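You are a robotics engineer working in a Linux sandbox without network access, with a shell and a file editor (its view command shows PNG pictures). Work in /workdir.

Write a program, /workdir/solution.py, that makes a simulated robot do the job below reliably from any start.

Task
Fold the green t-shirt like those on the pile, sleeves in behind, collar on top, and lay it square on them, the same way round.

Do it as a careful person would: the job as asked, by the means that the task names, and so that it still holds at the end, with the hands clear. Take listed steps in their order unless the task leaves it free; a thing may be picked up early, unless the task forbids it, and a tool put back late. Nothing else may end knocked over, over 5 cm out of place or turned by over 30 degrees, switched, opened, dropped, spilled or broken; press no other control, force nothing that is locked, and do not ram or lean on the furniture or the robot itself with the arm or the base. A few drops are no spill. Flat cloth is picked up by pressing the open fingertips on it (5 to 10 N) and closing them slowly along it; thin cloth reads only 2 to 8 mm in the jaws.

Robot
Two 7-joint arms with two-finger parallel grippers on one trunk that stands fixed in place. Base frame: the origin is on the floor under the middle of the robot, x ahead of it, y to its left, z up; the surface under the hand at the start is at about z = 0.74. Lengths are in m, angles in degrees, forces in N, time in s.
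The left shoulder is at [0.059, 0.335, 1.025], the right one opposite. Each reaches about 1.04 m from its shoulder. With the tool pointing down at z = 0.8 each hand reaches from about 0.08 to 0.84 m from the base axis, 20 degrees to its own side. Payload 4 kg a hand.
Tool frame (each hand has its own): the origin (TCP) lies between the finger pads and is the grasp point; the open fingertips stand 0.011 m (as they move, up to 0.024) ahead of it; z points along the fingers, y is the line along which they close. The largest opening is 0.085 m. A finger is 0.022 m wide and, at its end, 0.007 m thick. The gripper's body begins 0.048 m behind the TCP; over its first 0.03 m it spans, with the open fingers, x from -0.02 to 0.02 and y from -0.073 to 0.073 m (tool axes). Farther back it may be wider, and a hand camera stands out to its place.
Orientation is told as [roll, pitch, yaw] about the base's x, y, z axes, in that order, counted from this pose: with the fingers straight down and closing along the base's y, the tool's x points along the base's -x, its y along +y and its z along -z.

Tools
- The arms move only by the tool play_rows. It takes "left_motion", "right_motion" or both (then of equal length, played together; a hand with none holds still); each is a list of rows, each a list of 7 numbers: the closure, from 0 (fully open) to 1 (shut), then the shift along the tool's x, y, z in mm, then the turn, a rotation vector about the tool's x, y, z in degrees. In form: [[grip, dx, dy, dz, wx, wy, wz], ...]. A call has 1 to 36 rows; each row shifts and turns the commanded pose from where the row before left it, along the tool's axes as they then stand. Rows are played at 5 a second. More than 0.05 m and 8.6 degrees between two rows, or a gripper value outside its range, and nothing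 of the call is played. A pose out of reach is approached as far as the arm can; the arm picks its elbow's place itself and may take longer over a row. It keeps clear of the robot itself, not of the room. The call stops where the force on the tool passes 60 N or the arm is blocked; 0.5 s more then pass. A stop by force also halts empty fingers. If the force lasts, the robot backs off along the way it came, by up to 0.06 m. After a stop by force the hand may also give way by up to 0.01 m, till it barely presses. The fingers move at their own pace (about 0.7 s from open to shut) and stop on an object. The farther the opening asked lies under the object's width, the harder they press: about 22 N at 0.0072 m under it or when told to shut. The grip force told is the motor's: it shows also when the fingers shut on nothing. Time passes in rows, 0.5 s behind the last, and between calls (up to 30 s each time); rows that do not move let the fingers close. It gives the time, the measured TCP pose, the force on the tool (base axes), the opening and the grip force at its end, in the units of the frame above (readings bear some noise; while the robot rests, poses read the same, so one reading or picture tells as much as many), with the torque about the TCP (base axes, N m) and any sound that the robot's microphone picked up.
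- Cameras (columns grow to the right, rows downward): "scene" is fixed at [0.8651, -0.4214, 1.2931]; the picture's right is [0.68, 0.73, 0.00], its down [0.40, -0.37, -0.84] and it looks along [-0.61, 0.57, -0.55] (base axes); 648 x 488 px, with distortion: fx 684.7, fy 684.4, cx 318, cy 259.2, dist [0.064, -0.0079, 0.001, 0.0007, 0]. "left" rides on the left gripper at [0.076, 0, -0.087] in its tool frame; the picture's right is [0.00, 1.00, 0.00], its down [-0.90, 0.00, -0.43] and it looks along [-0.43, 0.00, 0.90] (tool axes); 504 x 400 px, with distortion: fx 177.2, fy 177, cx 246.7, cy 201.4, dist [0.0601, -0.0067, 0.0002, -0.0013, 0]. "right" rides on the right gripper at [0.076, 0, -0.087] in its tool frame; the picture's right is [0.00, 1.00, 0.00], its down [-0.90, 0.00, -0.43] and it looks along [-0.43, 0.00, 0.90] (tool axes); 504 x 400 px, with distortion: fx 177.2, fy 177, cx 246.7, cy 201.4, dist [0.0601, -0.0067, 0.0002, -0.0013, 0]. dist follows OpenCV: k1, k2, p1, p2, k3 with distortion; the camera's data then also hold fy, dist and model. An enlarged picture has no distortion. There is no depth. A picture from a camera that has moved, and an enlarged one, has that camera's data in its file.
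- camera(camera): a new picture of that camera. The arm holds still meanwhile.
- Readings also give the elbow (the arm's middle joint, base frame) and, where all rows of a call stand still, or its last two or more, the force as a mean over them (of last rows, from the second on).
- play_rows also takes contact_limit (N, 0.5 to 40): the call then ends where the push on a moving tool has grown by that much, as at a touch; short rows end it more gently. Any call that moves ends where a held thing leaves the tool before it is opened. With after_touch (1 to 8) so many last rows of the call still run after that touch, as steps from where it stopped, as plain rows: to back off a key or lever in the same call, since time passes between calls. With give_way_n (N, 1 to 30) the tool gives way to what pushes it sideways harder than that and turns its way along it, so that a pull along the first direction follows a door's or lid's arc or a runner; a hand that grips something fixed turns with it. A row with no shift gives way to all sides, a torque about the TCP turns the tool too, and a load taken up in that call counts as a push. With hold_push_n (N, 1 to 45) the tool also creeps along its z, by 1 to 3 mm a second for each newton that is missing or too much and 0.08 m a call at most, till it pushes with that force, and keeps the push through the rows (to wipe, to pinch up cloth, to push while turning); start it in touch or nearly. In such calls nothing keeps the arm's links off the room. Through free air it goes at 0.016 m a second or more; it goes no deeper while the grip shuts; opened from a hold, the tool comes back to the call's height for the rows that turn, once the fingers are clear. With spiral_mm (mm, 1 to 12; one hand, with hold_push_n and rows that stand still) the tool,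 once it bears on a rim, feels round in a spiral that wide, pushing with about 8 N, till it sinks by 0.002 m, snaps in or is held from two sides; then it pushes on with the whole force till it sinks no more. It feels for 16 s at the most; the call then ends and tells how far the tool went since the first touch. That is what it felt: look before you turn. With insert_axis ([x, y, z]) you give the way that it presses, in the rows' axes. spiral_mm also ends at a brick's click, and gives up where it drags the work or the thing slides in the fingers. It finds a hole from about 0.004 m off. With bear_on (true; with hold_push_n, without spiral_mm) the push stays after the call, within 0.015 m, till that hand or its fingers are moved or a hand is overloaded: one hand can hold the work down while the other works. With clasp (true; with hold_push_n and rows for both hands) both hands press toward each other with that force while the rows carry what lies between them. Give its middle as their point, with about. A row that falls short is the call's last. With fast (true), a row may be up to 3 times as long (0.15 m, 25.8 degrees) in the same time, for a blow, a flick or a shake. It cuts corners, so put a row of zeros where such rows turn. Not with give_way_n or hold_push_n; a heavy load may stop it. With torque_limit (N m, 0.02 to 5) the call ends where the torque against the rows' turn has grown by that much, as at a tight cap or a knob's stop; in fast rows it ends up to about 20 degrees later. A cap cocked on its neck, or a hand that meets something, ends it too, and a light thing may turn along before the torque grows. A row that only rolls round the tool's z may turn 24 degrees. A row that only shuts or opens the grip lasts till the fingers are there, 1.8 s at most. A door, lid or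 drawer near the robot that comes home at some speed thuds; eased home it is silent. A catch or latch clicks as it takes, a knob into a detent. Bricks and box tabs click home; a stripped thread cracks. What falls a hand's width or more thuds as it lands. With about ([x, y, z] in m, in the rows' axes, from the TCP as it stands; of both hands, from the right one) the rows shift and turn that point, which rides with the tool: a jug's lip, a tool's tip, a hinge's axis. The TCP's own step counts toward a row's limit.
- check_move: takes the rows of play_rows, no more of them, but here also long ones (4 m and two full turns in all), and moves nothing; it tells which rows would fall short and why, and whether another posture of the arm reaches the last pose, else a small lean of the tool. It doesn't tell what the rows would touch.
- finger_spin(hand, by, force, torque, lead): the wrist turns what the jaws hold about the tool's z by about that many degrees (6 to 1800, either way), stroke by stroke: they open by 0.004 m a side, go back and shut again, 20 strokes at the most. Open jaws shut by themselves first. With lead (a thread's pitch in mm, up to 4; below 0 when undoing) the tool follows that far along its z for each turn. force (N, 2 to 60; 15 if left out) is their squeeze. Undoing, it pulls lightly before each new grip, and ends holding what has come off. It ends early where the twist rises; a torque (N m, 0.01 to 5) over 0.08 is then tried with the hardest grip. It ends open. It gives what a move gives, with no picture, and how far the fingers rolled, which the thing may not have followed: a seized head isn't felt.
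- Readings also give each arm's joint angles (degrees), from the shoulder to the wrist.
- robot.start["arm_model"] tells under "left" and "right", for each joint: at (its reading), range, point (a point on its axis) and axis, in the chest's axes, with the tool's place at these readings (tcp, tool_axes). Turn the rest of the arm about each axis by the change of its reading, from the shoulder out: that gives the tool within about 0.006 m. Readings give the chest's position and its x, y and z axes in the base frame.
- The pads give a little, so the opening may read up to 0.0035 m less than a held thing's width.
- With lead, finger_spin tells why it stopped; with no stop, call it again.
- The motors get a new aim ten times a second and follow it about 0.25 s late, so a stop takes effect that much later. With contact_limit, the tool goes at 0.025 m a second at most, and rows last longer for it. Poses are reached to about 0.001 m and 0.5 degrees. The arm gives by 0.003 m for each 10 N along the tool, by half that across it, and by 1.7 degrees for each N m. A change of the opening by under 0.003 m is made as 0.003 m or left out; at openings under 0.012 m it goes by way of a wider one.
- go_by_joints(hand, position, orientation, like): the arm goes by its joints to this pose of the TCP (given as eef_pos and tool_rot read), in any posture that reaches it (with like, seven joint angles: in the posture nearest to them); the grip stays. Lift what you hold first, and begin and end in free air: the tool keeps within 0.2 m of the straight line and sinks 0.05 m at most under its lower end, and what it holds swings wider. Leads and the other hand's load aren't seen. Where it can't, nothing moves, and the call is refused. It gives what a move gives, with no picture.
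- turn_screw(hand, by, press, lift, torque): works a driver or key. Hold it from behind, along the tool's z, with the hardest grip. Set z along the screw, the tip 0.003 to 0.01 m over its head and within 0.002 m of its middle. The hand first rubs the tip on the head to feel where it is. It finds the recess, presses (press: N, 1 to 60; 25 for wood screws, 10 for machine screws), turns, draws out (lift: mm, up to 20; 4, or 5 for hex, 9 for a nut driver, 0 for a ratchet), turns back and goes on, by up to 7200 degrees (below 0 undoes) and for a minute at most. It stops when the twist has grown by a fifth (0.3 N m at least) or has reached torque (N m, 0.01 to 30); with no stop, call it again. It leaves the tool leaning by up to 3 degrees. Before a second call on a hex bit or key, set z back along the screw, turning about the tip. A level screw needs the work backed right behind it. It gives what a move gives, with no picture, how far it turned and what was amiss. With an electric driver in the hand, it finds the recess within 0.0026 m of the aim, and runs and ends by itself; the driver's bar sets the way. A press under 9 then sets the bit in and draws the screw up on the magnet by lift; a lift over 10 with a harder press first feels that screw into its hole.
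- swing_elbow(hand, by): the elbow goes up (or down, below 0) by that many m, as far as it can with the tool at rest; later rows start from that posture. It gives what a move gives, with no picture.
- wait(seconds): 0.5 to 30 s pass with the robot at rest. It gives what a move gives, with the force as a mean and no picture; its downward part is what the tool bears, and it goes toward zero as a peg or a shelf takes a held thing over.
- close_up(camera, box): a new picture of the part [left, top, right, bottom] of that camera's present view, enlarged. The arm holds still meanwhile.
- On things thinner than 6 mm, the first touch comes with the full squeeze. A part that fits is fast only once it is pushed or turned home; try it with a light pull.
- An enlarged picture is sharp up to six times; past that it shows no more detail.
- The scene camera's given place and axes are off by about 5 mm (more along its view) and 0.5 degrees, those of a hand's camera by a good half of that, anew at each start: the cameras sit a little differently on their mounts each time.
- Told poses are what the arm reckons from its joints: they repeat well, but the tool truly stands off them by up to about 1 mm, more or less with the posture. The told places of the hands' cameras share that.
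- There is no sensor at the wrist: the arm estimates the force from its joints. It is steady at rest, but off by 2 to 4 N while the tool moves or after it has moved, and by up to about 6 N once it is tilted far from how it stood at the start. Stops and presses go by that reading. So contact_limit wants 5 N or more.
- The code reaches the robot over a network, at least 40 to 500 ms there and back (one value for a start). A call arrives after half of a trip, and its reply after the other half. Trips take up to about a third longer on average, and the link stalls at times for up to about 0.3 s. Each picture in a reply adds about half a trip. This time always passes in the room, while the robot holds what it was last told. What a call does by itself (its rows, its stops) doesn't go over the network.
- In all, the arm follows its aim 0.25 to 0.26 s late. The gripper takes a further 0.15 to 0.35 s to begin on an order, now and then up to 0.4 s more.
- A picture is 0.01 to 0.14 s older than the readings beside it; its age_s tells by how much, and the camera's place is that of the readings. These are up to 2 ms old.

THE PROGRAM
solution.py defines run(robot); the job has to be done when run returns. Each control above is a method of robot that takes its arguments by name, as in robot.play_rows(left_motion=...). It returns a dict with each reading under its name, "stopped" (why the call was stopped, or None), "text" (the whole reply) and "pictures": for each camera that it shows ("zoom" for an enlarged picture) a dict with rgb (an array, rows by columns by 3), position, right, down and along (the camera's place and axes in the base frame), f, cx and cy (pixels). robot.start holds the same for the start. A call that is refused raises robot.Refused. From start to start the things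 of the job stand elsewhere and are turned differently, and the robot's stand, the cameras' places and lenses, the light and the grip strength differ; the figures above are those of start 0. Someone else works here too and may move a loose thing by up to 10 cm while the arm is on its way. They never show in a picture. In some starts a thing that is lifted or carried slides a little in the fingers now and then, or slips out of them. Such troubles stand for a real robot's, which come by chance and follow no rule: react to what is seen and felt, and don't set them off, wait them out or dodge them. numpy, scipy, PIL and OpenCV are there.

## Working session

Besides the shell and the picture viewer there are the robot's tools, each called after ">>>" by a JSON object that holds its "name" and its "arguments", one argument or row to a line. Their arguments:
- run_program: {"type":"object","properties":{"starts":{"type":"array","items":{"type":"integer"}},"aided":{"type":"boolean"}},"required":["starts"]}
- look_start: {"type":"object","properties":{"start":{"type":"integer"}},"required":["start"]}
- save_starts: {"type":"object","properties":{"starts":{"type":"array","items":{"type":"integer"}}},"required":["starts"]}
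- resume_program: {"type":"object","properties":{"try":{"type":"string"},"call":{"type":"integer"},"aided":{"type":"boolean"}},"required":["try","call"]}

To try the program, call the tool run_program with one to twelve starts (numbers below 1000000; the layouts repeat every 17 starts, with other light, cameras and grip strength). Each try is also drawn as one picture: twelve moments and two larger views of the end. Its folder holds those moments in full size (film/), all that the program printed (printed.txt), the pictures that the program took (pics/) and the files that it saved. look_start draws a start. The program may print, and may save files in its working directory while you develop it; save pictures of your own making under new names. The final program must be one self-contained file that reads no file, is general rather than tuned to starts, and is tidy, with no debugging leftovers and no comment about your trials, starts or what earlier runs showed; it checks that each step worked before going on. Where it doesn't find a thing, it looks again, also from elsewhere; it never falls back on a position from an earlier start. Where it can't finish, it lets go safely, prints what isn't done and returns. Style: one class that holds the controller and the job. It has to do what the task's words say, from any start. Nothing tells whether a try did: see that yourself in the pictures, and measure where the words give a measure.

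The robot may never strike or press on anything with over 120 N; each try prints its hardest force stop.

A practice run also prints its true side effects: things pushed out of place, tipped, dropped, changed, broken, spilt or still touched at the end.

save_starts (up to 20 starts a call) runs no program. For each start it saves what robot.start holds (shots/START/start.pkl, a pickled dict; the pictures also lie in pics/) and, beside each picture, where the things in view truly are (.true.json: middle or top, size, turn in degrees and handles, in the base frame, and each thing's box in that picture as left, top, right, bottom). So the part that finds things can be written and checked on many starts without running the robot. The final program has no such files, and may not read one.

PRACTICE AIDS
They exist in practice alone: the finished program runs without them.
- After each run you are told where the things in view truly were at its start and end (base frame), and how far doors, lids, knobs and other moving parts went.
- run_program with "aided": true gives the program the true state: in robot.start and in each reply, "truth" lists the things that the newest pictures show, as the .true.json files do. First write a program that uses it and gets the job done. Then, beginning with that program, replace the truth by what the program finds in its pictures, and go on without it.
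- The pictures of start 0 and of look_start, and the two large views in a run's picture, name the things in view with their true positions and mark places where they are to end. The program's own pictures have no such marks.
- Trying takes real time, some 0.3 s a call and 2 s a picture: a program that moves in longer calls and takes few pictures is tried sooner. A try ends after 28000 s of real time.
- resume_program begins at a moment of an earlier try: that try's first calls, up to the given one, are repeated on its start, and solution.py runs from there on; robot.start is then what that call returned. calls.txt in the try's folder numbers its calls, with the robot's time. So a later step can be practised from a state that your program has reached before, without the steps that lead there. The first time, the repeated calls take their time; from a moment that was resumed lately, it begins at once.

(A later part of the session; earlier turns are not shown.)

View /workdir/pics/f.png

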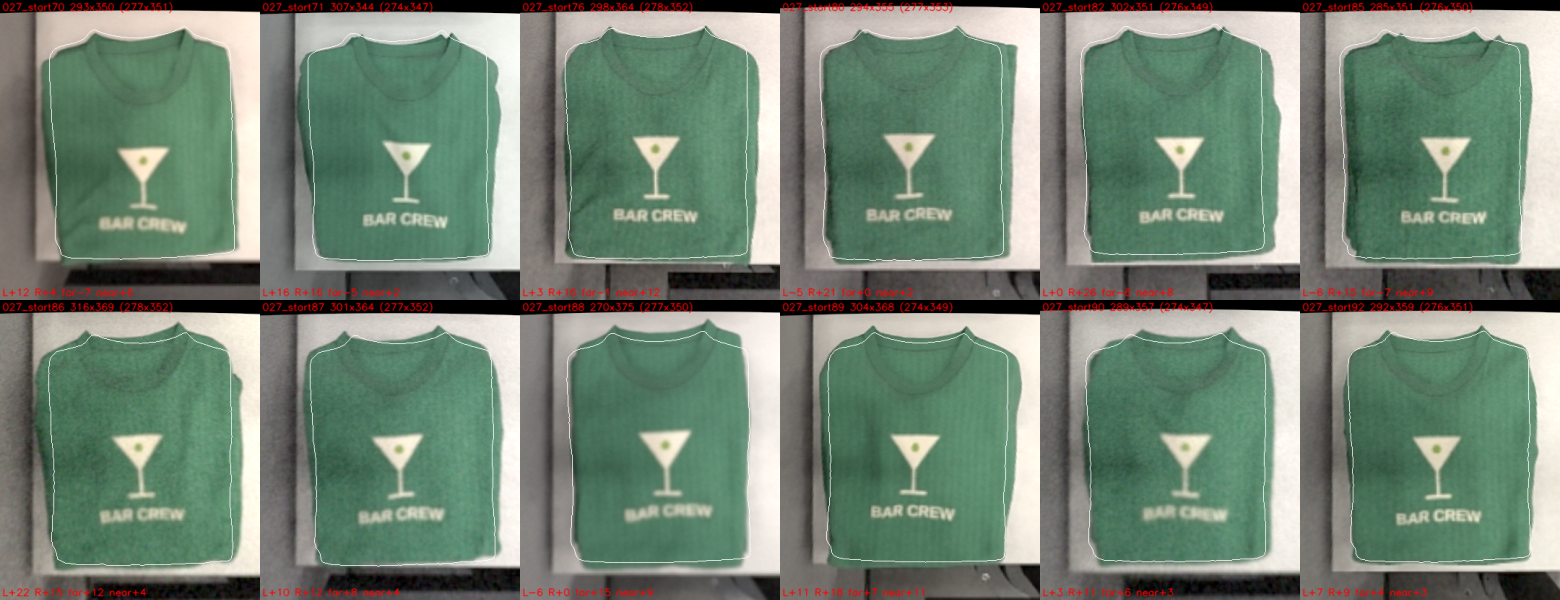

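```bash
cd /workdir && cat src/main.py
```

```text
"""Fold a t-shirt with two arms and lay it square on the pile.

The shirt is hung from its hem corners and turned half round in two quarter turns, spread out
face down, folded at both sides and at the hem, and turned over on to the pile by its last fold.
"""
from contextlib import suppress

import cv2
import numpy as np
from scipy.spatial.transform import Rotation

HANDS = ("left", "right")
SIDE = {"left": 1.0, "right": -1.0}
SHOULDER = {hand: np.array([0.059, 0.335 * SIDE[hand], 1.025]) for hand in HANDS}
UPPER_ARM, FOREARM, WRIST_TO_TIP, TCP_TO_TIP = 0.421, 0.314, 0.334, 0.024
TOOL_DOWN = np.diag([-1.0, 1.0, -1.0])
FULL_OPENING = 0.085

TABLE = 0.74
LOOK_HEIGHT = 1.146
TURN_X, NEAREST_X = 0.61, 0.248
CELL = 0.002
GRID_X, GRID_Y = np.meshgrid(np.arange(0.1, 1.1, CELL), np.arange(-0.7, 0.8, CELL), indexing="ij")

SHIRT_LENGTH, HEM_SPAN, SLEEVE_SPAN = 0.645, 0.455, 0.58
CARRY_SPAN = 0.17
TOLERANCE = 0.025
V = dict(a=dict(room=0.17, least=-0.11, top=0.0, down=((-0.03, 0.55), (0.0, 0.2), (0.18, 0.025), (0.21, 0.012)), up=((0.0, 0.3), (-0.03, 0.5), (-0.03, 0.66))),
         b=dict(room=0.15, least=-0.135, top=0.15, down=((0.13, 0.6), (0.0, 0.46), (0.02, 0.2), (0.2, 0.025), (0.23, 0.012)), up=((0.03, 0.3), (0.0, 0.46), (0.0, 0.66))))
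P = V["b"].copy()


class ShirtFolder:
    """A pose is [x, y, z, yaw, lean_x, lean_y, grip]: the place of the shut fingertips, the turn
    about the vertical, the way and the degrees that the tool points off the vertical, the closure.
    A look that finds nothing raises LookupError, a step that goes wrong RuntimeError."""

    def __init__(self, robot):
        self.robot = robot
        self.state = robot.start
        self.aim = {hand: self.measured(hand) for hand in HANDS}
        self.shirt = self.pile = None
        self.wall = self.left_limit = self.right_limit = None
        self.collar_x = self.middle = None

    # ------------------------------------------------------------------ geometry

    @staticmethod
    def unit(degrees):
        return np.array([np.cos(np.radians(degrees)), np.sin(np.radians(degrees))])

    @staticmethod
    def bearing(vector):
        return np.degrees(np.arctan2(vector[1], vector[0]))

    @staticmethod
    def wrapped(degrees, period=360):
        return (degrees + period / 2) % period - period / 2

    @staticmethod
    def axes(pose):
        lean = Rotation.from_rotvec([pose[5], -pose[4], 0.0], degrees=True)
        return (lean * Rotation.from_euler("z", pose[3], degrees=True)).as_matrix() @ TOOL_DOWN

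    def slant(self, axes, yaw_near):
        """The yaw and lean of a pose with these tool axes."""
        along = axes[:, 2]
        lean = np.degrees(np.arccos(np.clip(-along[2], -1, 1))) * self.unit(self.bearing(along))
        upright = Rotation.from_rotvec([-lean[1], lean[0], 0.0], degrees=True).as_matrix() @ axes
        return np.array([yaw_near + self.wrapped(self.bearing(-upright[:, 0]) - yaw_near), *lean])

    def turned(self, vector, degrees):
        cos, sin = self.unit(degrees)
        return np.array([cos * vector[0] - sin * vector[1], sin * vector[0] + cos * vector[1]])

    # ------------------------------------------------------------------ arms

    def tool(self, hand):
        turn = Rotation.from_euler("xyz", self.state[hand + "_tool_rot"], degrees=True)
        return np.array(self.state[hand + "_eef_pos"], float), turn.as_matrix() @ TOOL_DOWN

    def measured(self, hand):
        tcp, axes = self.tool(hand)
        yaw = self.bearing(tcp - SHOULDER[hand]) + SIDE[hand] * (180 - self.state[hand + "_joint angles"][6])
        opening = self.state[hand + "_grip_width"]
        return np.array([*(tcp + TCP_TO_TIP * axes[:, 2]), *self.slant(axes, yaw),
                         1.0 if opening < 0.02 else self.closure(opening)])

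    @staticmethod
    def closure(opening):
        return max(0.0, 1 - opening / FULL_OPENING)

    def pose(self, hand, xy, z, yaw=None, lean=(0, 0), grip=None):
        now = self.aim[hand]
        return np.array([xy[0], xy[1], z, now[3] if yaw is None else yaw, *lean, now[6] if grip is None else grip])

    def within_reach(self, hand, pose, toward=None):
        """The pose with its lean changed as far as the arm needs to get there."""
        way = self.unit(self.bearing(pose[:3] - SHOULDER[hand]) if toward is None else toward)
        extra = np.arange(-30, 90.0, 0.5)
        leans = pose[4:6] + extra[:, None] * way
        tilt = np.radians(np.linalg.norm(leans, axis=1, keepdims=True)) + 1e-9
        along = np.hstack([np.radians(leans) / tilt * np.sin(tilt), -np.cos(tilt)])
        wrist = pose[:3] - WRIST_TO_TIP * along - SHOULDER[hand]
        span = np.linalg.norm(wrist, axis=1)
        bend = np.arccos(np.clip((FOREARM ** 2 + span ** 2 - UPPER_ARM ** 2) / (2 * FOREARM * span), -1, 1))
        rise = np.arcsin(wrist[:, 2] / span) - bend
        level = wrist[:, :2] / np.linalg.norm(wrist[:, :2], axis=1, keepdims=True)
        forearm = np.column_stack([level * np.cos(rise)[:, None], np.sin(rise)])
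        wrist_angle = np.degrees(np.arccos(np.clip((forearm * along).sum(axis=1), -1, 1)))
        miss = np.abs(span - np.clip(span, 0.28, 0.718)) + np.maximum(wrist_angle - 100, 0) / 200
        return np.array([*pose[:4], *leans[np.argmin(miss + 1e-5 * np.abs(extra))], pose[6]])

    def track(self, start, goal, step, least):
        """Evenly spaced poses from start to goal, as few as the limits of a row allow."""
        shares = np.linspace(0, 1, 25)
        dense = {hand: np.array([self.within_reach(hand, start[hand] + share * (goal[hand] - start[hand]))
                                 for share in shares]) for hand in goal}
        effort = np.full(len(shares) - 1, 1e-6)
        for poses in dense.values():
            change = np.diff(poses, axis=0)
            effort = np.maximum(effort, np.linalg.norm(change[:, :3], axis=1) / step)
            effort = np.maximum(effort, np.linalg.norm(change[:, 3:6], axis=1) / 8.0)
        spent = np.r_[0, np.cumsum(effort)]
        marks = np.linspace(0, spent[-1], max(least, int(np.ceil(spent[-1]))) + 1)[1:]
        return [{hand: np.array([np.interp(mark, spent, column) for column in dense[hand].T]) for hand in goal}
                for mark in marks]

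    def rows(self, hand, poses):
        tcp, axes = self.tool(hand)
        rows = []
        for pose in poses:
            wanted = self.axes(pose)
            shift = axes.T @ (pose[:3] - TCP_TO_TIP * wanted[:, 2] - tcp)
            turn = Rotation.from_matrix(axes.T @ wanted).as_rotvec(degrees=True)
            shift *= 0.0495 / max(np.linalg.norm(shift), 0.0495)
            turn *= 8.5 / max(np.linalg.norm(turn), 8.5)
            rows.append([float(np.clip(pose[6], 0, 1)), *(1000 * shift).tolist(), *turn.tolist()])
            tcp, axes = tcp + axes @ shift, axes @ Rotation.from_rotvec(turn, degrees=True).as_matrix()
        return rows

    def move(self, *ways, **options):
        """Go through the ways. Each holds a pose per hand, and maybe 'step' (m a row) or 'rows'."""
        hands = [hand for hand in HANDS if any(hand in way for way in ways)]
        goal = {hand: self.aim[hand] for hand in hands}
        path = []
        for way in ways:
            start, goal = goal, {hand: way.get(hand, goal[hand]) for hand in hands}
            path += self.track(start, goal, way.get("step", 0.045), way.get("rows", 1))
        for first in range(0, len(path), 36):
            part = path[first:first + 36]
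            motions = {hand + "_motion": self.rows(hand, [poses[hand] for poses in part]) for hand in hands}
            self.state = self.robot.play_rows(**motions, **options)
            short = max(np.linalg.norm(self.measured(hand)[:3] - part[-1][hand][:3]) for hand in hands)
            if options or self.state["stopped"] or short > 0.02:
                for hand in hands:
                    self.aim[hand] = np.r_[self.measured(hand)[:6], part[-1][hand][6]]
                if not options:
                    raise RuntimeError(self.state["stopped"] or "an arm fell short of its way")
                return
        self.aim.update(goal)

    def joints(self, hand, pose, swing):
        """The joint angles for a pose, with the elbow swung outward from its highest place by that angle."""
        mirror = np.diag([1.0, SIDE[hand], 1.0])
        tool = mirror @ self.axes(pose) @ mirror
        wrist = mirror @ (pose[:3] - SHOULDER[hand]) - WRIST_TO_TIP * tool[:, 2]
        span = np.linalg.norm(wrist)
        lift = np.arccos(np.clip((UPPER_ARM ** 2 + span ** 2 - FOREARM ** 2) / (2 * UPPER_ARM * span), -1, 1))
        hinge = np.cross([0, 0, 1], wrist)
        hinge = Rotation.from_rotvec(-swing * wrist / span, degrees=True).apply(hinge / np.linalg.norm(hinge))
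        upper = Rotation.from_rotvec(-lift * hinge).apply(wrist / span)
        shoulder = Rotation.from_matrix(np.column_stack([np.cross(hinge, upper), hinge, upper]))
        elbow = np.degrees(np.arccos(np.clip(upper @ (wrist - UPPER_ARM * upper) / FOREARM, -1, 1)))
        hand_turn = (shoulder * Rotation.from_euler("y", elbow, degrees=True)).inv() * Rotation.from_matrix(tool)
        first, last = (turn.as_euler("ZYZ", degrees=True) for turn in (shoulder, hand_turn))
        return np.r_[-first[0], first[1:], elbow, last[:2], self.wrapped(last[2] + 180)]

    def set_elbow(self, hand, swing=5):
        """Rows let the posture drift; this puts it right while the hand stays in free air."""
        pose = self.within_reach(hand, self.aim[hand])
        like = self.joints(hand, pose, swing)
        if np.abs(like - self.state[hand + "_joint angles"]).max() > 20:
            axes = self.axes(pose)
            with suppress(self.robot.Refused):
                self.state = self.robot.go_by_joints(
                    hand=hand, position=(pose[:3] - TCP_TO_TIP * axes[:, 2]).tolist(), like=like.tolist(),
                    orientation=Rotation.from_matrix(axes @ TOOL_DOWN).as_euler("xyz", degrees=True).tolist())

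    def shifted(self, hands, by=(0, 0, 0), grip=None, **pace):
        """A way that takes the hands on by the same shift."""
        way = {hand: self.aim[hand] + np.r_[by, 0, 0, 0, 0] for hand in hands}
        if grip is not None:
            for pose in way.values():
                pose[6] = grip
        return {**way, **pace}

    def pair(self, centre, z, turn, span, yaws, **pace):
        """A way with the hands a span apart, their line turned from the left-right one."""
        half = self.unit(90 + turn) * span / 2
        return {**{hand: self.pose(hand, np.add(centre, SIDE[hand] * half), z, yaws[hand] + turn) for hand in HANDS},
                **pace}

    # ------------------------------------------------------------------ handling cloth

    def grasp(self, hand, xy, closing, opening, lean=0.0, yaw=None, toward=None, dip=0.0):
        """The pose with both open fingertips on the table round xy, closing along that bearing.
        The finger at that bearing stands lower than the other by the dip."""
        outward = self.bearing(xy - SHOULDER[hand][:2]) if toward is None else toward
        toward = outward + self.wrapped(closing + 90 - outward, 180)
        camera_up = toward + 180 * SIDE[hand]
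        yaw = camera_up if yaw is None else yaw + self.wrapped(camera_up - yaw, 180)
        lean = lean * self.unit(toward) - np.degrees(np.arcsin(dip / opening)) * self.unit(closing)
        pose = self.pose(hand, xy, TABLE, yaw, lean, self.closure(opening))
        pose = self.within_reach(hand, pose, toward)
        tilt = np.radians(np.linalg.norm(pose[4:6]))
        pose[:3] += 0.010 * np.r_[np.sin(tilt) * self.unit(toward), np.sin(tilt)]
        return pose

    @staticmethod
    def above(grasps, height, **pace):
        return {**{hand: pose + [0, 0, height, 0, 0, 0, 0] for hand, pose in grasps.items()}, **pace}

    def holds(self, hand):
        return self.aim[hand][6] > 0.99 and self.state[hand + "_grip_width"] > 0.001

    def check_hold(self, hands=HANDS):
        for hand in hands:
            if not self.holds(hand):
                raise RuntimeError(f"the {hand} hand holds no cloth")

    def pinch(self, grasps, inward, sweeps=None, clearance=0.006, push=7):
        """Press the open fingertips on the cloth and close them, shifting each hand by its sweep.
        A hand that comes up empty tries again a little farther inward."""
        for _ in range(4):
            self.move(self.above(grasps, 0.05), self.above(grasps, clearance, step=0.025))
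            shut = self.shifted(grasps, grip=1.0, rows=3)
            for hand in grasps if sweeps else ():
                shut[hand][:2] += sweeps[hand]
            self.move(self.shifted(grasps, rows=3), shut, hold_push_n=push)
            grasps = {hand: pose + np.r_[0.011 * inward[hand], np.zeros(5)]
                      for hand, pose in grasps.items() if not self.holds(hand)}
            if not grasps:
                return
            self.move(self.shifted(grasps, (0, 0, 0.03)))
        self.check_hold(grasps)

    def let_go(self, hands=HANDS, onward=(0, 0), rise=0.01):
        """Open the fingers and brush the cloth that stood between them over."""
        grip = self.closure(0.035)
        self.move(self.shifted(hands, grip=grip), self.shifted(hands, (*onward, rise), grip, step=0.015),
                  self.shifted(hands, (*onward, 0.08), grip, step=0.03))

    def turn_flap(self, marks, outward, ends, rise, arch, slanted=False):
        """Carry the pinched flap over the fold line, which passes through each hand's mark, while
        each hand turns to its end's yaw and lean. It comes down steeply, or else slanted.
        If the cloth slips from one hand, the other still finishes."""
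        ways = []
        for share in np.linspace(0, 1, 11)[1:]:
            done = (1 - np.cos(np.pi * share)) / 2
            way = {"step": 0.035}
            for hand, mark in marks.items():
                pose = self.aim[hand]
                radius = (pose[:2] - mark) @ outward
                lift = rise * share + arch * radius * np.sin(np.pi * (done if slanted else share))
                way[hand] = pose + np.r_[-2 * radius * done * outward, lift, done * (ends[hand] - pose[3:6]), 0]
            ways.append(way)
        for _ in marks:
            holding = [hand for hand in marks if self.holds(hand)]
            try:
                self.move(*ways)
                break
            except RuntimeError:
                if all(map(self.holds, holding)):
                    raise
                left = [sum(np.linalg.norm(way[hand][:3] - self.aim[hand][:3]) for hand in marks) for way in ways]
                ways = ways[int(np.argmin(left)):]
        self.let_go(marks, -0.025 * outward)

    def withdraw(self):
        """Set down what the hands hold on the free part of the table, open them and lift them clear."""
        with suppress(RuntimeError, self.robot.Refused):
            centre = np.mean([self.aim[hand][:3] for hand in HANDS], axis=0)
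< truncated lines 285-492 >
...rror("the shirt's hem is not where it was seen")

    def quarter_turn(self):
        """Hang the shirt from its hem corners and set it down with the hem toward the left."""
        yaws = {"left": 270, "right": -90}
        grasps = self.reach_for_hem(yaws)
        self.move(self.above(grasps, 0.12, rows=3))
        self.pinch(grasps, {hand: -self.unit(45 * SIDE[hand]) for hand in HANDS})
        first = (self.aim["left"][1] + self.aim["right"][1]) / 2
        x, y = self.middle[0], max(P["least"], self.right_limit + P["room"])
        top, span = TABLE + SHIRT_LENGTH + 0.01, HEM_SPAN - 0.02
        self.move(self.shifted(HANDS, (0, 0, 0.05), step=0.02), self.pair((TURN_X, first), 1.08, 0, span - 0.01, yaws),
                  *[self.pair((TURN_X, first + share * (y + P["top"] - first)), top, -90 * share, span, yaws)
                    for share in np.linspace(0, 1, 7)])
        self.check_hold()
        ways = [self.pair((x, y + shift), TABLE + height, -90, span, yaws)
                for shift, height in P["down"]]
        for way in ways[-2:]:
            way["right"][4:6] = 15 * self.unit(55)
        self.move(*ways)
        self.let_go()
        self.look_at_shirt((x, y + P["down"][-1][0] - 0.11))

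    def spread(self):
        """Take the hem corners with the other hands, turn on, and lay the shirt out with its collar near."""
        corners = {hand: self.corner(self.shirt, (-0.7 * SIDE[hand], 1)) for hand in HANDS}
        if abs(np.linalg.norm(corners["left"] - corners["right"]) - HEM_SPAN) > 0.1:
            raise RuntimeError("the hem's corners do not lie free")
        grasps = {"left": self.grasp("left", corners["left"] + (0.015, -0.014), 15, 0.045, yaw=285),
                  "right": self.grasp("right", corners["right"] + (-0.016, -0.014), 145, 0.045)}
        yaws = {hand: grasps[hand][3] - 90 for hand in HANDS}
        self.move({"left": self.pose("left", grasps["left"][:2] + (0, 0.1), 0.95, 200),
                   "right": self.pose("right", (0.65, grasps["right"][1] - 0.2), 0.95, -120)}, self.above(grasps, 0.1))
        self.pinch(grasps, {"left": self.unit(-45), "right": self.unit(-135)})
        span = np.linalg.norm(self.aim["left"][:2] - self.aim["right"][:2]) + 0.005
        top, y, high = TABLE + SHIRT_LENGTH + 0.015, self.middle[1], np.array([TURN_X, 0.03])
        base = max(P["least"], self.right_limit + P["room"])
        ways = [self.pair((TURN_X, base + shift), TABLE + height, 90, span - 0.01, yaws) for shift, height in P["up"]]
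        for way in ways:
            way["left"][4:6] = 30 * self.unit(-70)
        self.move(self.shifted(HANDS, (0, 0, 0.05), step=0.02), *ways)
        self.check_hold()
        self.move(*[self.pair(high + share * ((0.5, y) - high), top, 90 - 90 * share, span - 0.01, yaws)
                    for share in np.linspace(0, 1, 7)],
                  self.pair((NEAREST_X + 0.05, y), top, 0, span, yaws, step=0.035),
                  self.pair((NEAREST_X, y), top, 0, span, yaws, rows=4))
        self.check_hold()
        hem = self.collar_x + 0.625
        self.move(*[self.pair((x, y), TABLE + height, 0, span, yaws)
                    for x, height in ((NEAREST_X + 0.03, 0.595), (hem - 0.31, 0.3), (hem - 0.045, 0.04), (hem, 0.015))])
        self.check_hold()
        self.let_go()
        self.look_at_shirt()
        if abs(self.body()[2] - HEM_SPAN) > 0.07 or abs(np.ptp(self.shirt[:, 0]) - SHIRT_LENGTH) > 0.1:
            raise RuntimeError("the shirt does not lie spread out")

    def smooth_sleeves(self):
        """Where a shoulder falls short because its sleeve lies in pleats, stroke that sleeve outward."""
        for _ in range(2):
            middle, along, _ = self.body()
            starts, ends = {}, {}
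            for hand in HANDS:
                outward = self.turned(along, 90 * SIDE[hand])
                neck = middle - self.edge_at(self.shirt, middle, -along, -0.11 * SIDE[hand]) * along
                if ((self.shirt - neck) @ (outward - along)).max() < 0.18:
                    start = self.sleeve_tip(outward, along) - 0.013 * outward + 0.004 * along
                    for places, xy in ((starts, start), (ends, neck + 0.3 * outward + 0.105 * along)):
                        xy[1] = np.clip(xy[1], self.right_limit + 0.02, self.left_limit - 0.03)
                        places[hand] = self.pose(hand, xy, TABLE, 60 * SIDE[hand], grip=1.0)
            if not starts:
                return
            self.move(self.above(starts, 0.15), self.above(starts, 0.04), self.above(starts, 0.009, step=0.02))
            self.move(self.shifted(starts, rows=4), self.above(ends, 0.009, step=0.008), hold_push_n=6)
            self.move(self.shifted(starts, (0, 0, 0.15)))
            self.look_at_shirt()

    # ------------------------------------------------------------------ folding

    def aside(self, far):
        """A way that parts the hands above the shirt, with the hand `far` over its hem end."""
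        places = {hand: (0.7, 0.2, 0.95) if hand == far else (0.42, 0.15, 0.9) for hand in HANDS}
        return {hand: self.pose(hand, (x, self.middle[1] + y * SIDE[hand]), z) for hand, (x, y, z) in places.items()}

    def fold_flap(self, far, hands, middle, along):
        """Fold the side of the hand `far` in: that hand takes the hem corner, the other the sleeve."""
        near, side = HANDS[far == "left"], SIDE[far]
        outward, askew = self.turned(along, 90 * side), 50 * side
        corner = (self.corner(self.shirt, outward + along) - middle) @ outward
        hem = middle + (self.edge_at(self.shirt, middle, along, side * (corner - 0.022)) - 0.022) * along
        hem += (self.edge_at(self.shirt, hem - 0.008 * along, outward) - 0.023) * outward
        tip = self.sleeve_tip(outward, along)
        limit = self.left_limit - 0.055 if far == "left" else self.right_limit + 0.042
        reach = (tip - middle) @ outward
        sleeve = middle + (reach - max(0.026, side * (tip[1] - limit))) * outward
        sleeve -= (self.edge_at(self.shirt, sleeve, -along) - 0.032) * along

        held, openings = {far: hem, near: sleeve}, {far: 0.036, near: 0.042}
        closing = {far: self.bearing(outward), near: self.bearing(outward) + askew}
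        leans = {far: np.interp(side * sleeve[1], (0.12, 0.42), (35, 45)),
                 near: np.interp(side * sleeve[1], (0.12, 0.42), (20, 50))}
        sweeps = {hand: -openings[hand] / 2 * self.unit(closing[hand]) for hand in hands}
        grasps = {hand: self.grasp(hand, held[hand] - sweeps[hand], closing[hand], openings[hand], leans[hand])
                  for hand in hands}
        waiting = {**self.aside(far), **self.above(grasps, 0.1)}
        if near in hands:
            waiting[near][:2] -= 0.28 * outward
            waiting[near][4:6] *= 0.3
        self.move(waiting)
        self.set_elbow(far, 60)
        self.set_elbow(near, 35)
        self.move(self.above(grasps, 0.06))
        self.pinch(grasps, {hand: -outward for hand in hands}, sweeps, push=9)

        allowance = {far: -0.012, near: np.interp(reach, (0.3, 0.35), (0.008, 0.017))}
        marks = {hand: middle + (self.pile["width"] / 2 + allowance[hand]) * outward for hand in hands}
        ends = {far: self.aim[far][3:6], near: np.r_[self.aim[near][3] - 2 * askew, 0.3 * self.aim[near][4:6]]}
        self.turn_flap(marks, outward, ends, 0.012, 0.65)
        self.move(self.aside(far))

    def fold_side(self, far, middle, along):
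        """Fold one side in to the pile's width, and again whatever part of it still lies out."""
        for attempt in range(4):
            out = (self.shirt - middle) @ self.turned(along, 90 * SIDE[far]) - self.pile["width"] / 2
            by_hem = self.shirt[:, 0] > self.shirt[:, 0].min() + SHIRT_LENGTH / 2
            hands = [hand for hand in HANDS if out[by_hem == (hand == far)].max() > 0.06]
            if not hands:
                return
            if attempt < 3:
                self.fold_flap(far, hands, middle, along)
                self.look_at_shirt()
        raise RuntimeError(f"the {far} side does not stay folded in")

    def fold_sides(self):
        middle, along, width = self.body()
        self.fold_side("left", middle, along)
        middle, along, _ = self.body()
        self.fold_side("right", middle + (width - self.pile["width"]) / 4 * self.turned(along, 90), along)

    def fold_hem(self):
        """Fold the hem of the narrow strip up toward the collar, to the pile's length."""
        strip = self.shirt
        middle, along, _ = self.sides(strip, strip[:, 0].min() + 0.08, strip[:, 0].max() - 0.06)
        inside = min(self.edge_at(strip, middle, along, aside) for aside in np.linspace(-0.08, 0.08, 9)) - 0.026
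        inside = min(inside, self.wall - 0.051 - middle[0])
        grasps, sweeps = {}, {}
        for hand in HANDS:
            held = middle + inside * along + 0.07 * SIDE[hand] * self.turned(along, 90)
            depth = min(self.edge_at(strip, middle, along, 0.09 * SIDE[hand]) - inside, self.wall - 0.028 - held[0])
            for askew in range(15, 60, 5):
                closing = self.bearing(along) + askew * SIDE[hand]
                opening = min((depth + 0.012) / self.unit(askew)[0], 0.075)
                sweeps[hand] = -opening / 2 * self.unit(closing)
                grasps[hand] = self.grasp(hand, held - sweeps[hand], closing, opening,
                                          toward=closing - 90 * SIDE[hand], dip=0.01)
                if np.linalg.norm(grasps[hand][4:6]) < 50:
                    break
        self.move(self.above(grasps, 0.12))
        self.pinch(grasps, {hand: -along for hand in HANDS}, sweeps, 0.012, push=9)
        mark = middle + (((strip - middle) @ along).min() + self.pile["length"] + 0.003) * along
        ends = {hand: np.array([80 * SIDE[hand], -8, -38 * SIDE[hand]]) for hand in HANDS}
        self.turn_flap({hand: mark for hand in HANDS}, along, ends, 0.018, 0.55, slanted=True)
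        self.look_at_shirt((self.collar_x + 0.2, self.middle[1]), TABLE + 0.015)
        if abs(self.outline(self.shirt)["length"] - self.pile["length"]) > 0.07:
            raise RuntimeError("the hem does not stay folded up")

    # ------------------------------------------------------------------ stacking

    def carrying(self, centre, z, turn, dip=0, **pace):
        """A way with both hands on the fold. They keep their roll against it, so that it stays
        straight, and pitch about it as far as the right arm needs to get there."""
        way = self.pair(centre, z, turn, CARRY_SPAN, {"left": 90, "right": -90}, **pace)
        for pitch in range(0, 90, 2):
            axes = {hand: Rotation.from_euler("ZY", (turn, dip - share * pitch), degrees=True).as_matrix()
                    @ self.axes([0, 0, 0, way[hand][3] - turn, 0, roll])
                    for hand, share, roll in (("left", 0.35, 0), ("right", 1, 38))}
            if np.linalg.norm(way["right"][:3] - WRIST_TO_TIP * axes["right"][:, 2] - SHOULDER["right"]) < 0.716:
                break
        for hand in HANDS:
            way[hand][3:6] = self.slant(axes[hand], way[hand][3])
        return way

    def lift_by_fold(self):
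        """Pinch the hem fold from both faces and raise it till the shirt hangs free. Gives its hanging length."""
        packet = self.outline(self.shirt)
        centre, along, turn = packet["centre"], packet["along"], self.bearing(packet["along"])
        reach = min(self.edge_at(self.shirt, centre, along, side * CARRY_SPAN / 2) for side in (1, -1))
        opening, held = 0.051, centre + (reach - 0.033) * along
        way = self.carrying(held + opening / 2 * along, TABLE + 0.005, turn, 8)
        grasps = {hand: np.r_[way[hand][:6], self.closure(opening)] for hand in HANDS}
        self.move({hand: grasps[hand] + [0, 0.08 * SIDE[hand], 0.15, 0, 0, 0, 0] for hand in HANDS})
        self.pinch(grasps, {hand: -along for hand in HANDS}, {hand: -opening / 2 * along for hand in HANDS}, 0.012)
        hang = packet["length"] / 2 + reach - 0.008
        heights = ((0.085, TABLE + 0.2), (0.19, TABLE + hang), (0.19, self.pile["top"] + hang + 0.035))
        self.move(self.carrying(held, TABLE + 0.05, turn, step=0.015),
                  *[self.carrying(held - back * along, z, turn) for back, z in heights])
        self.check_hold()
        return hang

    def stack(self):
        """Lay the folded shirt on the pile, collar first, so that it turns face up."""
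        self.measure_pile()
        hang = self.lift_by_fold()
        centre, along, top = self.pile["centre"], self.pile["along"], self.pile["top"]
        turn, high = self.bearing(along), top + hang + 0.035
        end = centre - (hang / 2 - 0.013) * along - 0.003 * self.turned(along, 90)
        beyond = end + (hang + 0.04) * along
        self.move(self.carrying(beyond - (0.15, 0.22), high, turn, step=0.03),
                  self.carrying(beyond - 0.02 * along, high, turn, step=0.025),
                  self.carrying(beyond, high, turn, rows=3))
        self.check_hold()
        self.move(*[self.carrying(end + (share * hang + 0.015) * along, top + share * hang + 0.018, turn, step=0.025)
                    for share in np.linspace(0.95, 0.1, 6)], self.carrying(end, top + 0.023, turn, step=0.015))
        self.let_go(HANDS, -0.035 * along, 0.004)
        self.move({"left": self.pose("left", centre, 1.0), "right": self.pose("right", (0.45, -0.1), 1.0)})

    def check_stack(self):
        """The pile has to be higher now, and its edges where they were."""
        before = self.pile
        self.measure_pile()
        after = self.pile
        if after["top"] < before["top"] + 0.005:
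            raise RuntimeError("the shirt is not on the pile")
        shift = self.turned(after["centre"] - before["centre"], -self.bearing(before["along"]))
        growth = np.array([after[size] - before[size] for size in ("length", "width")])
        if (np.abs(shift) + growth / 2).max() > TOLERANCE:
            raise RuntimeError("the shirt stands out over the pile's edges")

    def work(self):
        steps = [("finding the shirt and the pile", self.find_things), ("turning the shirt", self.quarter_turn),
                 ("measuring the pile", self.measure_pile), ("spreading the shirt face down", self.spread),
                 ("smoothing its sleeves", self.smooth_sleeves), ("folding its sides in", self.fold_sides),
                 ("folding its hem up", self.fold_hem), ("laying it on the pile", self.stack),
                 ("having it square on the pile", self.check_stack)]
        for number, (_, step) in enumerate(steps):
            try:
                step()
            except (LookupError, RuntimeError, ValueError, self.robot.Refused) as fault:
                self.withdraw()
                print(f"Stopped: {fault}. Not done: {', '.join(name for name, _ in steps[number:])}.")
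                return
        print("The shirt lies folded on the pile.")


def run(robot):
    ShirtFolder(robot).work()
```

```bash
cd /workdir && cat dev/log.py && ls && ls dev && ls -d tries/* 2>/dev/null | tail -5
```

```text
import pickle, time, traceback, os
T0 = time.time()
LOG = open("log.txt", "w", buffering=1)
def say(*a):
    print(*a, file=LOG)
def short(v):
    if isinstance(v, dict): return {k: short(x) for k, x in v.items()}
    if isinstance(v, (np.ndarray, list, tuple)) and np.size(v) < 12: return np.round(np.asarray(v, float), 3).tolist()
    if isinstance(v, (float, np.floating)): return round(float(v), 3)
    return v if not isinstance(v, np.ndarray) else v.shape

class Logged(ShirtFolder):
    tag = "v0"
    def move(self, *ways, **options):
        import sys
        who = sys._getframe(1).f_code.co_name
        try:
            return super().move(*ways, **options)
        finally:
            s = self.state
            say("%s t=%.1f real=%.0f" % (who, s["time"], time.time() - T0), (s["stopped"] or "")[:150], [l[:200] for l in s["text"].split("\n") if "reach" in l or "sound" in l or "clear" in l] or "")
            for h in HANDS:
                m = self.measured(h)
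                say("    ", h[0].upper(), np.round(m[:3], 3), np.round(m[3:6]).astype(int), "F", s[h + "_contact_force"], "w%.4f" % s[h + "_grip_width"], np.round(s[h + "_joint angles"]).astype(int))
            if who in ("quarter_turn", "spread") and self.holds("left") and self.holds("right"): self.snap(who)
            if who in ("stack", "lift_by_fold") and s["left_grip_width"] < 0.02:
                self.robot.camera(camera="scene")
            if who == "let_go" and self.tag in ("v5", "v6", "v7"):
                for h in HANDS: pickle.dump({"pic": self.robot.camera(camera=h)["pictures"][h]}, open("rel%s_%s.pkl" % (self.tag[1:], h), "wb"))
    n = 0
    def snap(self, label="", keep=False):
        self.n += 1
        r = self.robot.camera(camera="scene")
        tr = r.get("truth") or []
        t = {t["name"]: t for t in (tr["things"] if isinstance(tr, dict) else tr)}.get("green t-shirt")
        if t:
            a = self.aim["left"][:2] - self.aim["right"][:2]; a /= np.linalg.norm(a); n = np.array([a[1], -a[0]])
            c = (self.aim["left"][:2] + self.aim["right"][:2]) / 2; nk = np.array(t["neck"])
            f = lambda p, s: "f%+4d v%4d z%4d" % (1000 * (p[:2] - nk[:2]) @ n, 1000 * s * (p[:2] - nk[:2]) @ a, 1000 * (p[2] - TABLE))
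            say("snap %2d %-8s" % (self.n, label), "L", f(np.array(t["own_corners"][3]), 1), "| R", f(np.array(t["own_corners"][2]), -1), "| neck f%+4d l%+4d z%4d x%4d" % (1000 * (nk[:2] - c) @ n, 1000 * (nk[:2] - c) @ a, 1000 * (nk[2] - TABLE), 1000 * nk[0]))
        if keep:
            im = np.ascontiguousarray(np.asarray(r["pictures"]["scene"]["rgb"])[..., ::-1])
            cv2.putText(im, "%d %s" % (self.n, label), (5, 25), 0, 0.9, (0, 0, 255), 2)
            cv2.imwrite("snap%02d.png" % self.n, im)
    def picture(self, hand):
        r = self.robot.camera(camera=hand)
        name = "%s_%s.pkl" % (self.tag, hand)
        if os.path.exists(name):
            os.rename(name, next(n for n in ("%s%s_%s.pkl" % (self.tag, c, hand) for c in "abcdefghijklmnop") if not os.path.exists(n)))
        pickle.dump({"pic": r["pictures"][hand], "truth": r.get("truth")}, open(name, "wb"))
        tr = r.get("truth") or []
        t = {t["name"]: t for t in (tr["things"] if isinstance(tr, dict) else tr)}.get("green t-shirt")
        if t and hand == "left": say("  view", self.tag, "own", t["own_corners"], "neck", t["neck"], "mid", t["centre"], "top", t["top_z"])
        return r["pictures"][hand]
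    def withdraw(self):
        say(traceback.format_exc()); self.robot.camera(camera="scene")
        super().withdraw()
    def fold_side(self, far, *a):
        self.tag = "v5" if far == "left" else "v6"
        return super().fold_side(far, *a)
    def measure_pile(self):
        if self.tag == "v3": self.tag = "p0"
        super().measure_pile(); say("  == measure_pile", short(self.pile))
    def look_at_table(self, xy):
        super().look_at_table(xy); say("  == table", short([self.wall, self.left_limit, self.right_limit, self.collar_x, *self.middle]))
def wrap(name, tag=None, show=False):
    base = getattr(Logged, name)
    def f(self, *a, **k):
        if tag: self.tag = tag
        r = base(self, *a, **k)
        if show: say("  ==", name, short(r) if not isinstance(r, tuple) else [short(x) for x in r])
        return r
    setattr(Logged, name, f)
for name, tag in (("find_things", "v1"), ("quarter_turn", "v3"), ("spread", "v4"), ("fold_hem", "v7"), ("stack", "v9"), ("check_stack", "v10")): wrap(name, tag)
for name in ("outline", "hem_corners", "body"): wrap(name, show=True)
def run(robot):
    name = sorted(V)[int(robot.start["pictures"]["scene"]["f"] * 10) % len(V)]
    P.update(V[name]); say("variant", name)
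    Logged(robot).work()
dev
pics
runs
shots
solution.py
src
start0
base.py
dry.py
e1.py
e10.py
e11.py
e12.py
e13.py
e2.py
e20.py
e21.py
e3.py
e4.py
e5.py
e6.py
e7.py
e8.py
e9.py
expbase.py
fake.py
final.py
hang.py
hemc.py
kdry.py
kin.py
log.py
mk.py
mkexp.sh
mont.py
multi.py
one.py
pinches.py
prof.py
profs.py
res_stack.py
skew.py
sl2.py
sleeves.pkl
sleeves.py
smooth.py
snaps.py
snapt.py
stages.py
table.py
tops.py
view.py
walls.py
walls2.py
zoom.py
zoom2.py
zsl.py
```

```bash
cd /workdir && sed -n 280,500p src/main.py
```

```text
    def withdraw(self):
        """Set down what the hands hold on the free part of the table, open them and lift them clear."""
        with suppress(RuntimeError, self.robot.Refused):
            centre = np.mean([self.aim[hand][:3] for hand in HANDS], axis=0)
            if any(map(self.holds, HANDS)) and centre[2] > TABLE + 0.04:
                places = {hand: self.aim[hand][:2] - centre[:2] + self.middle for hand in HANDS}
                self.move(*[{hand: self.pose(hand, places[hand], z) for hand in HANDS}
                            for z in (centre[2] + 0.01, TABLE + 0.04)])
        with suppress(RuntimeError, self.robot.Refused):
            self.let_go()

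    # ------------------------------------------------------------------ eyes

    def picture(self, hand):
        return self.robot.camera(camera=hand)["pictures"][hand]

    @staticmethod
    def top_view(pictures, z):
        """The plane at height z seen from above, in colours relative to the table's white.
        Each cell comes from the nearest camera that sees it past the fingers; unseen ones are 0."""
        view = np.zeros(GRID_X.shape + (3,), np.float32)
        nearest = np.full(GRID_X.shape, np.inf)
        for picture in pictures:
            rgb = cv2.GaussianBlur(np.asarray(picture["rgb"], np.float32), (0, 0), 0.8)
            brightness = rgb.sum(axis=2)
            rgb /= np.median(rgb[brightness >= np.percentile(brightness, 85)], axis=0)
            rays = np.dstack([GRID_X, GRID_Y, np.full_like(GRID_X, z)]) - picture["position"]
            depth = np.maximum(rays @ picture["along"], 1e-3)
            x, y = rays @ picture["right"] / depth, rays @ picture["down"] / depth
            k1, k2, p1, p2, k3 = picture.get("dist", np.zeros(5))
            r2 = np.minimum(x * x + y * y, 4.0)
            scale = 1 + k1 * r2 + k2 * r2 ** 2 + k3 * r2 ** 3
            across = picture["f"] * (x * scale + 2 * p1 * x * y + p2 * (r2 + 2 * x * x))
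            down = picture.get("fy", picture["f"]) * (y * scale + p1 * (r2 + 2 * y * y) + 2 * p2 * x * y)
            column, row = across + picture["cx"], down + picture["cy"]
            seen = (column > 1) & (column < rgb.shape[1] - 2) & (row > 1) & (row < rgb.shape[0] - 2)
            seen &= (r2 < 3.6) & (down < 0.6 * np.abs(across))
            distance = np.where(seen, np.linalg.norm(rays[..., :2], axis=2), np.inf)
            better = distance < nearest
            view[better] = cv2.remap(rgb, column.astype(np.float32), row.astype(np.float32), cv2.INTER_LINEAR)[better]
            nearest[better] = distance[better]
        return view

    @staticmethod
    def green(view):
        red, green, blue = np.moveaxis(view, 2, 0)
        mask = (green - red > 0.09 * (green + red + 0.25)) & (green > blue) & (green > 0.12)
        return cv2.morphologyEx(mask.astype(np.uint8), cv2.MORPH_OPEN, np.ones((3, 3), np.uint8))

    def garments(self, view):
        """The filled masks of the green things in view."""
        mask = cv2.morphologyEx(self.green(view), cv2.MORPH_CLOSE, np.ones((3, 3), np.uint8))
        contours, _ = cv2.findContours(mask, cv2.RETR_EXTERNAL, cv2.CHAIN_APPROX_NONE)
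        return [cv2.drawContours(np.zeros_like(mask), [contour], 0, 1, -1) > 0
                for contour in contours if cv2.contourArea(contour) * CELL ** 2 > 0.008]

    def garment_at(self, view, xy):
        """The mask of the green thing that lies most about that place."""
        near = np.hypot(GRID_X - xy[0], GRID_Y - xy[1]) < 0.2
        found = [mask for mask in self.garments(view) if (mask & near).any()]
        if not found:
            raise LookupError("no shirt is in sight")
        return max(found, key=lambda mask: (mask & near).sum())

    @staticmethod
    def points(mask):
        return np.column_stack([GRID_X[mask], GRID_Y[mask]])

    @staticmethod
    def corner(points, direction):
        """The tip of the shape in that direction."""
        reach = points @ (np.asarray(direction) / np.linalg.norm(direction))
        return points[reach > reach.max() - 0.002].mean(axis=0)

    def sides(self, points, first, last):
        """A long shape's middle line (a point on it, its direction) and width between two values of x."""
        xs = np.arange(first, last, 0.01)
        slices = [points[np.abs(points[:, 0] - x) < CELL, 1] for x in xs]
        if len(xs) < 3 or min(map(len, slices)) == 0:
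            raise RuntimeError("the shirt has not the shape it should have")
        left, right = np.array([[ys.max(), ys.min()] for ys in slices]).T
        slope, offset = np.polyfit(xs, (left + right) / 2, 1)
        along = self.unit(self.bearing((1, slope)))
        return np.array([xs.mean(), offset + slope * xs.mean()]), along, np.median(left - right) * along[0] + CELL

    def edge_at(self, points, middle, along, aside=0.0):
        """How far the shape reaches along that direction, in a lane that far left of its middle."""
        lane = np.abs((points - middle) @ self.turned(along, 90) - aside) < 0.012
        if not lane.any():
            raise RuntimeError("the shirt has not the shape it should have")
        return ((points[lane] - middle) @ along).max()

    def body(self):
        """The middle line and width of the laid-out shirt between its sleeves and its hem."""
        collar = self.shirt[:, 0].min()
        return self.sides(self.shirt, collar + 0.32, collar + 0.54)

    def sleeve_tip(self, outward, along):
        return self.corner(self.shirt[self.shirt[:, 0] < self.shirt[:, 0].min() + 0.25], outward - 0.45 * along)

    def outline(self, points):
        """A folded shirt's centre, direction, length and width."""
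        middle, along, width = self.sides(points, points[:, 0].min() + 0.04, points[:, 0].max() - 0.07)
        reach = (points - middle) @ along
        near, far = np.percentile(reach, 0.5) - CELL, reach.max()
        return {"centre": middle + (near + far) / 2 * along, "along": along, "length": far - near, "width": width}

    def print_centre(self, view, mask):
        """The middle of the light print on a shirt."""
        inside = cv2.erode(mask.astype(np.uint8), np.ones((15, 15), np.uint8)) > 0
        light = inside & (view[..., 0] > 0.2 + np.median(view[mask, 0]))
        if light.sum() * CELL ** 2 < 0.0005:
            raise LookupError("no printed front shows on top of the pile")
        return self.points(light).mean(axis=0)

    def survey(self, xy):
        """Pictures from both hands, high up to either side of that place."""
        self.move({hand: self.pose(hand, (xy[0], xy[1] + 0.2 * SIDE[hand]), LOOK_HEIGHT, 90 * SIDE[hand], grip=1.0)
                   for hand in HANDS})
        for hand in HANDS:
            self.set_elbow(hand)
        return [self.picture(hand) for hand in HANDS]

    def picture_over(self, xy):
        self.move({"left": self.pose("left", (xy[0] - 0.045, xy[1]), LOOK_HEIGHT, 180, grip=1.0)})
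        return self.picture("left")

    @staticmethod
    def seek(look, xy):
        """What that look finds about xy. Where it finds nothing, it is repeated from elsewhere."""
        for shift in ((0, 0), (0.06, -0.04)):
            with suppress(LookupError):
                return look(np.add(xy, shift))
        return look(np.add(xy, (-0.04, -0.08)))

    def shirt_in(self, pictures, xy, z=TABLE + 0.006):
        view = self.top_view(pictures, z)
        view[GRID_Y > self.left_limit - 0.008] = 0
        return self.points(self.garment_at(view, xy))

    def look_at_shirt(self, xy=None, z=TABLE + 0.006):
        xy = (self.collar_x + 0.3, self.middle[1]) if xy is None else xy
        self.shirt = self.seek(lambda place: self.shirt_in(self.survey(place), xy, z), xy)

    def look_at_table(self, xy):
        """Find the shirt, the pile, the table's edges and the free room between the pile and other things."""
        pictures = self.survey(xy)
        centre = self.points(self.garment_at(self.top_view(pictures, TABLE), xy)).mean(axis=0)
        view = self.top_view(pictures + [self.picture_over(centre + (0, 0.3))], TABLE + 0.006)
        found = sorted(self.garments(view), key=np.count_nonzero)[-2:]
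        if len(found) < 2:
            raise LookupError("the shirt and the pile are not both in sight")
        shirt, pile = sorted(found, key=lambda mask: GRID_Y[mask].mean())
        self.shirt, self.pile = self.points(shirt), {"centre": self.points(pile).mean(axis=0)}
        centre, xs = self.shirt.mean(axis=0), GRID_X[:, 0]

        lane = np.abs(GRID_Y[0] - centre[1]) < 0.15
        bare = (view.min(axis=2) > 0.55) & (view.min(axis=2) > 0.8 * view.max(axis=2))
        edge = xs[((bare | shirt)[:, lane].mean(axis=1) < 0.5) & (xs < centre[0])].max(initial=xs[0])
        light = np.median(view[:, lane].mean(axis=2), axis=1)
        self.wall = xs[3:-3][np.argmax((light[:-6] - light[6:]) * (xs[3:-3] > self.shirt[:, 0].max()))]
        self.collar_x = max(edge, 0.265)

        covered = cv2.dilate(shirt.astype(np.uint8), np.ones((9, 9), np.uint8)) > 0
        clutter = (~bare & ~covered & view.any(axis=2)).astype(np.uint8)
        clutter = cv2.morphologyEx(clutter, cv2.MORPH_OPEN, np.ones((7, 7), np.uint8)) > 0
        beside = (GRID_X > self.collar_x + 0.06) & (GRID_X < self.collar_x + 0.25) & (GRID_Y < centre[1])
        left = self.left_limit = np.percentile(GRID_Y[pile], 0.5)
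        right = self.right_limit = GRID_Y[clutter & beside].max(initial=left - SLEEVE_SPAN - 0.1)
        self.middle = np.array([max(edge + 0.26, 0.53),
                                min((left + right) / 2 - 0.015, left - SLEEVE_SPAN / 2 - 0.045)])

    def look_at_pile(self, xy):
        """Measure the pile's outline, and its height from how its print shifts between two places of the camera."""
        pictures, marks = [], []
        for aside in (-0.12, 0.0):
            pictures.append(self.picture_over(xy + (0, aside)))
            view = self.top_view(pictures[-1:], TABLE)
            mask = self.garment_at(view, xy + (0, 0.05))
            xy = self.points(mask).mean(axis=0)
            marks.append(self.print_centre(view, mask))
        base = np.subtract(pictures[1]["position"], pictures[0]["position"])[:2]
        shift = (marks[0] - marks[1]) @ base / (base @ base)
        height = (pictures[1]["position"][2] - TABLE) * shift / (1 + shift)
        mask = self.garment_at(self.top_view(pictures[-1:], TABLE + 0.85 * height), xy)
        self.pile = {**self.outline(self.points(mask)), "top": TABLE + height}

    def find_things(self):
        self.seek(self.look_at_table, (0.52, 0.0))

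    def measure_pile(self):
        self.seek(self.look_at_pile, self.pile["centre"])

    # ------------------------------------------------------------------ turning and spreading

    def hem_corners(self, shirt):
        return np.array([self.corner(shirt, (1, SIDE[hand])) for hand in HANDS])

    def reach_for_hem(self, yaws):
        """Bring the hands over the shirt's far corners. Gives the grasps once a look finds them still there."""
        for _ in range(3):
            corners = self.hem_corners(self.shirt)
            turn = self.bearing(corners[0] - corners[1]) - 90
            grasps = {hand: self.grasp(hand, corner - self.turned((0.014, 0.02 * SIDE[hand]), turn), turn, 0.045,
                                       yaw=yaws[hand]) for hand, corner in zip(HANDS, corners)}
            self.move({hand: self.pose(hand, pose, TABLE + 0.2, pose[3], grip=1.0) for hand, pose in grasps.items()})
            with suppress(LookupError):
                seen = self.shirt_in([self.picture(hand) for hand in HANDS], self.shirt.mean(axis=0))
                if np.abs(self.hem_corners(seen) - corners).max() < 0.03:
                    return grasps
            self.find_things()
        raise RuntimeError("the shirt's hem is not where it was seen")

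    def quarter_turn(self):
        """Hang the shirt from its hem corners and set it down with the hem toward the left."""
        yaws = {"left": 270, "right": -90}
        grasps = self.reach_for_hem(yaws)
        self.move(self.above(grasps, 0.12, rows=3))
        self.pinch(grasps, {hand: -self.unit(45 * SIDE[hand]) for hand in HANDS})
        first = (self.aim["left"][1] + self.aim["right"][1]) / 2
        x, y = self.middle[0], max(P["least"], self.right_limit + P["room"])
```

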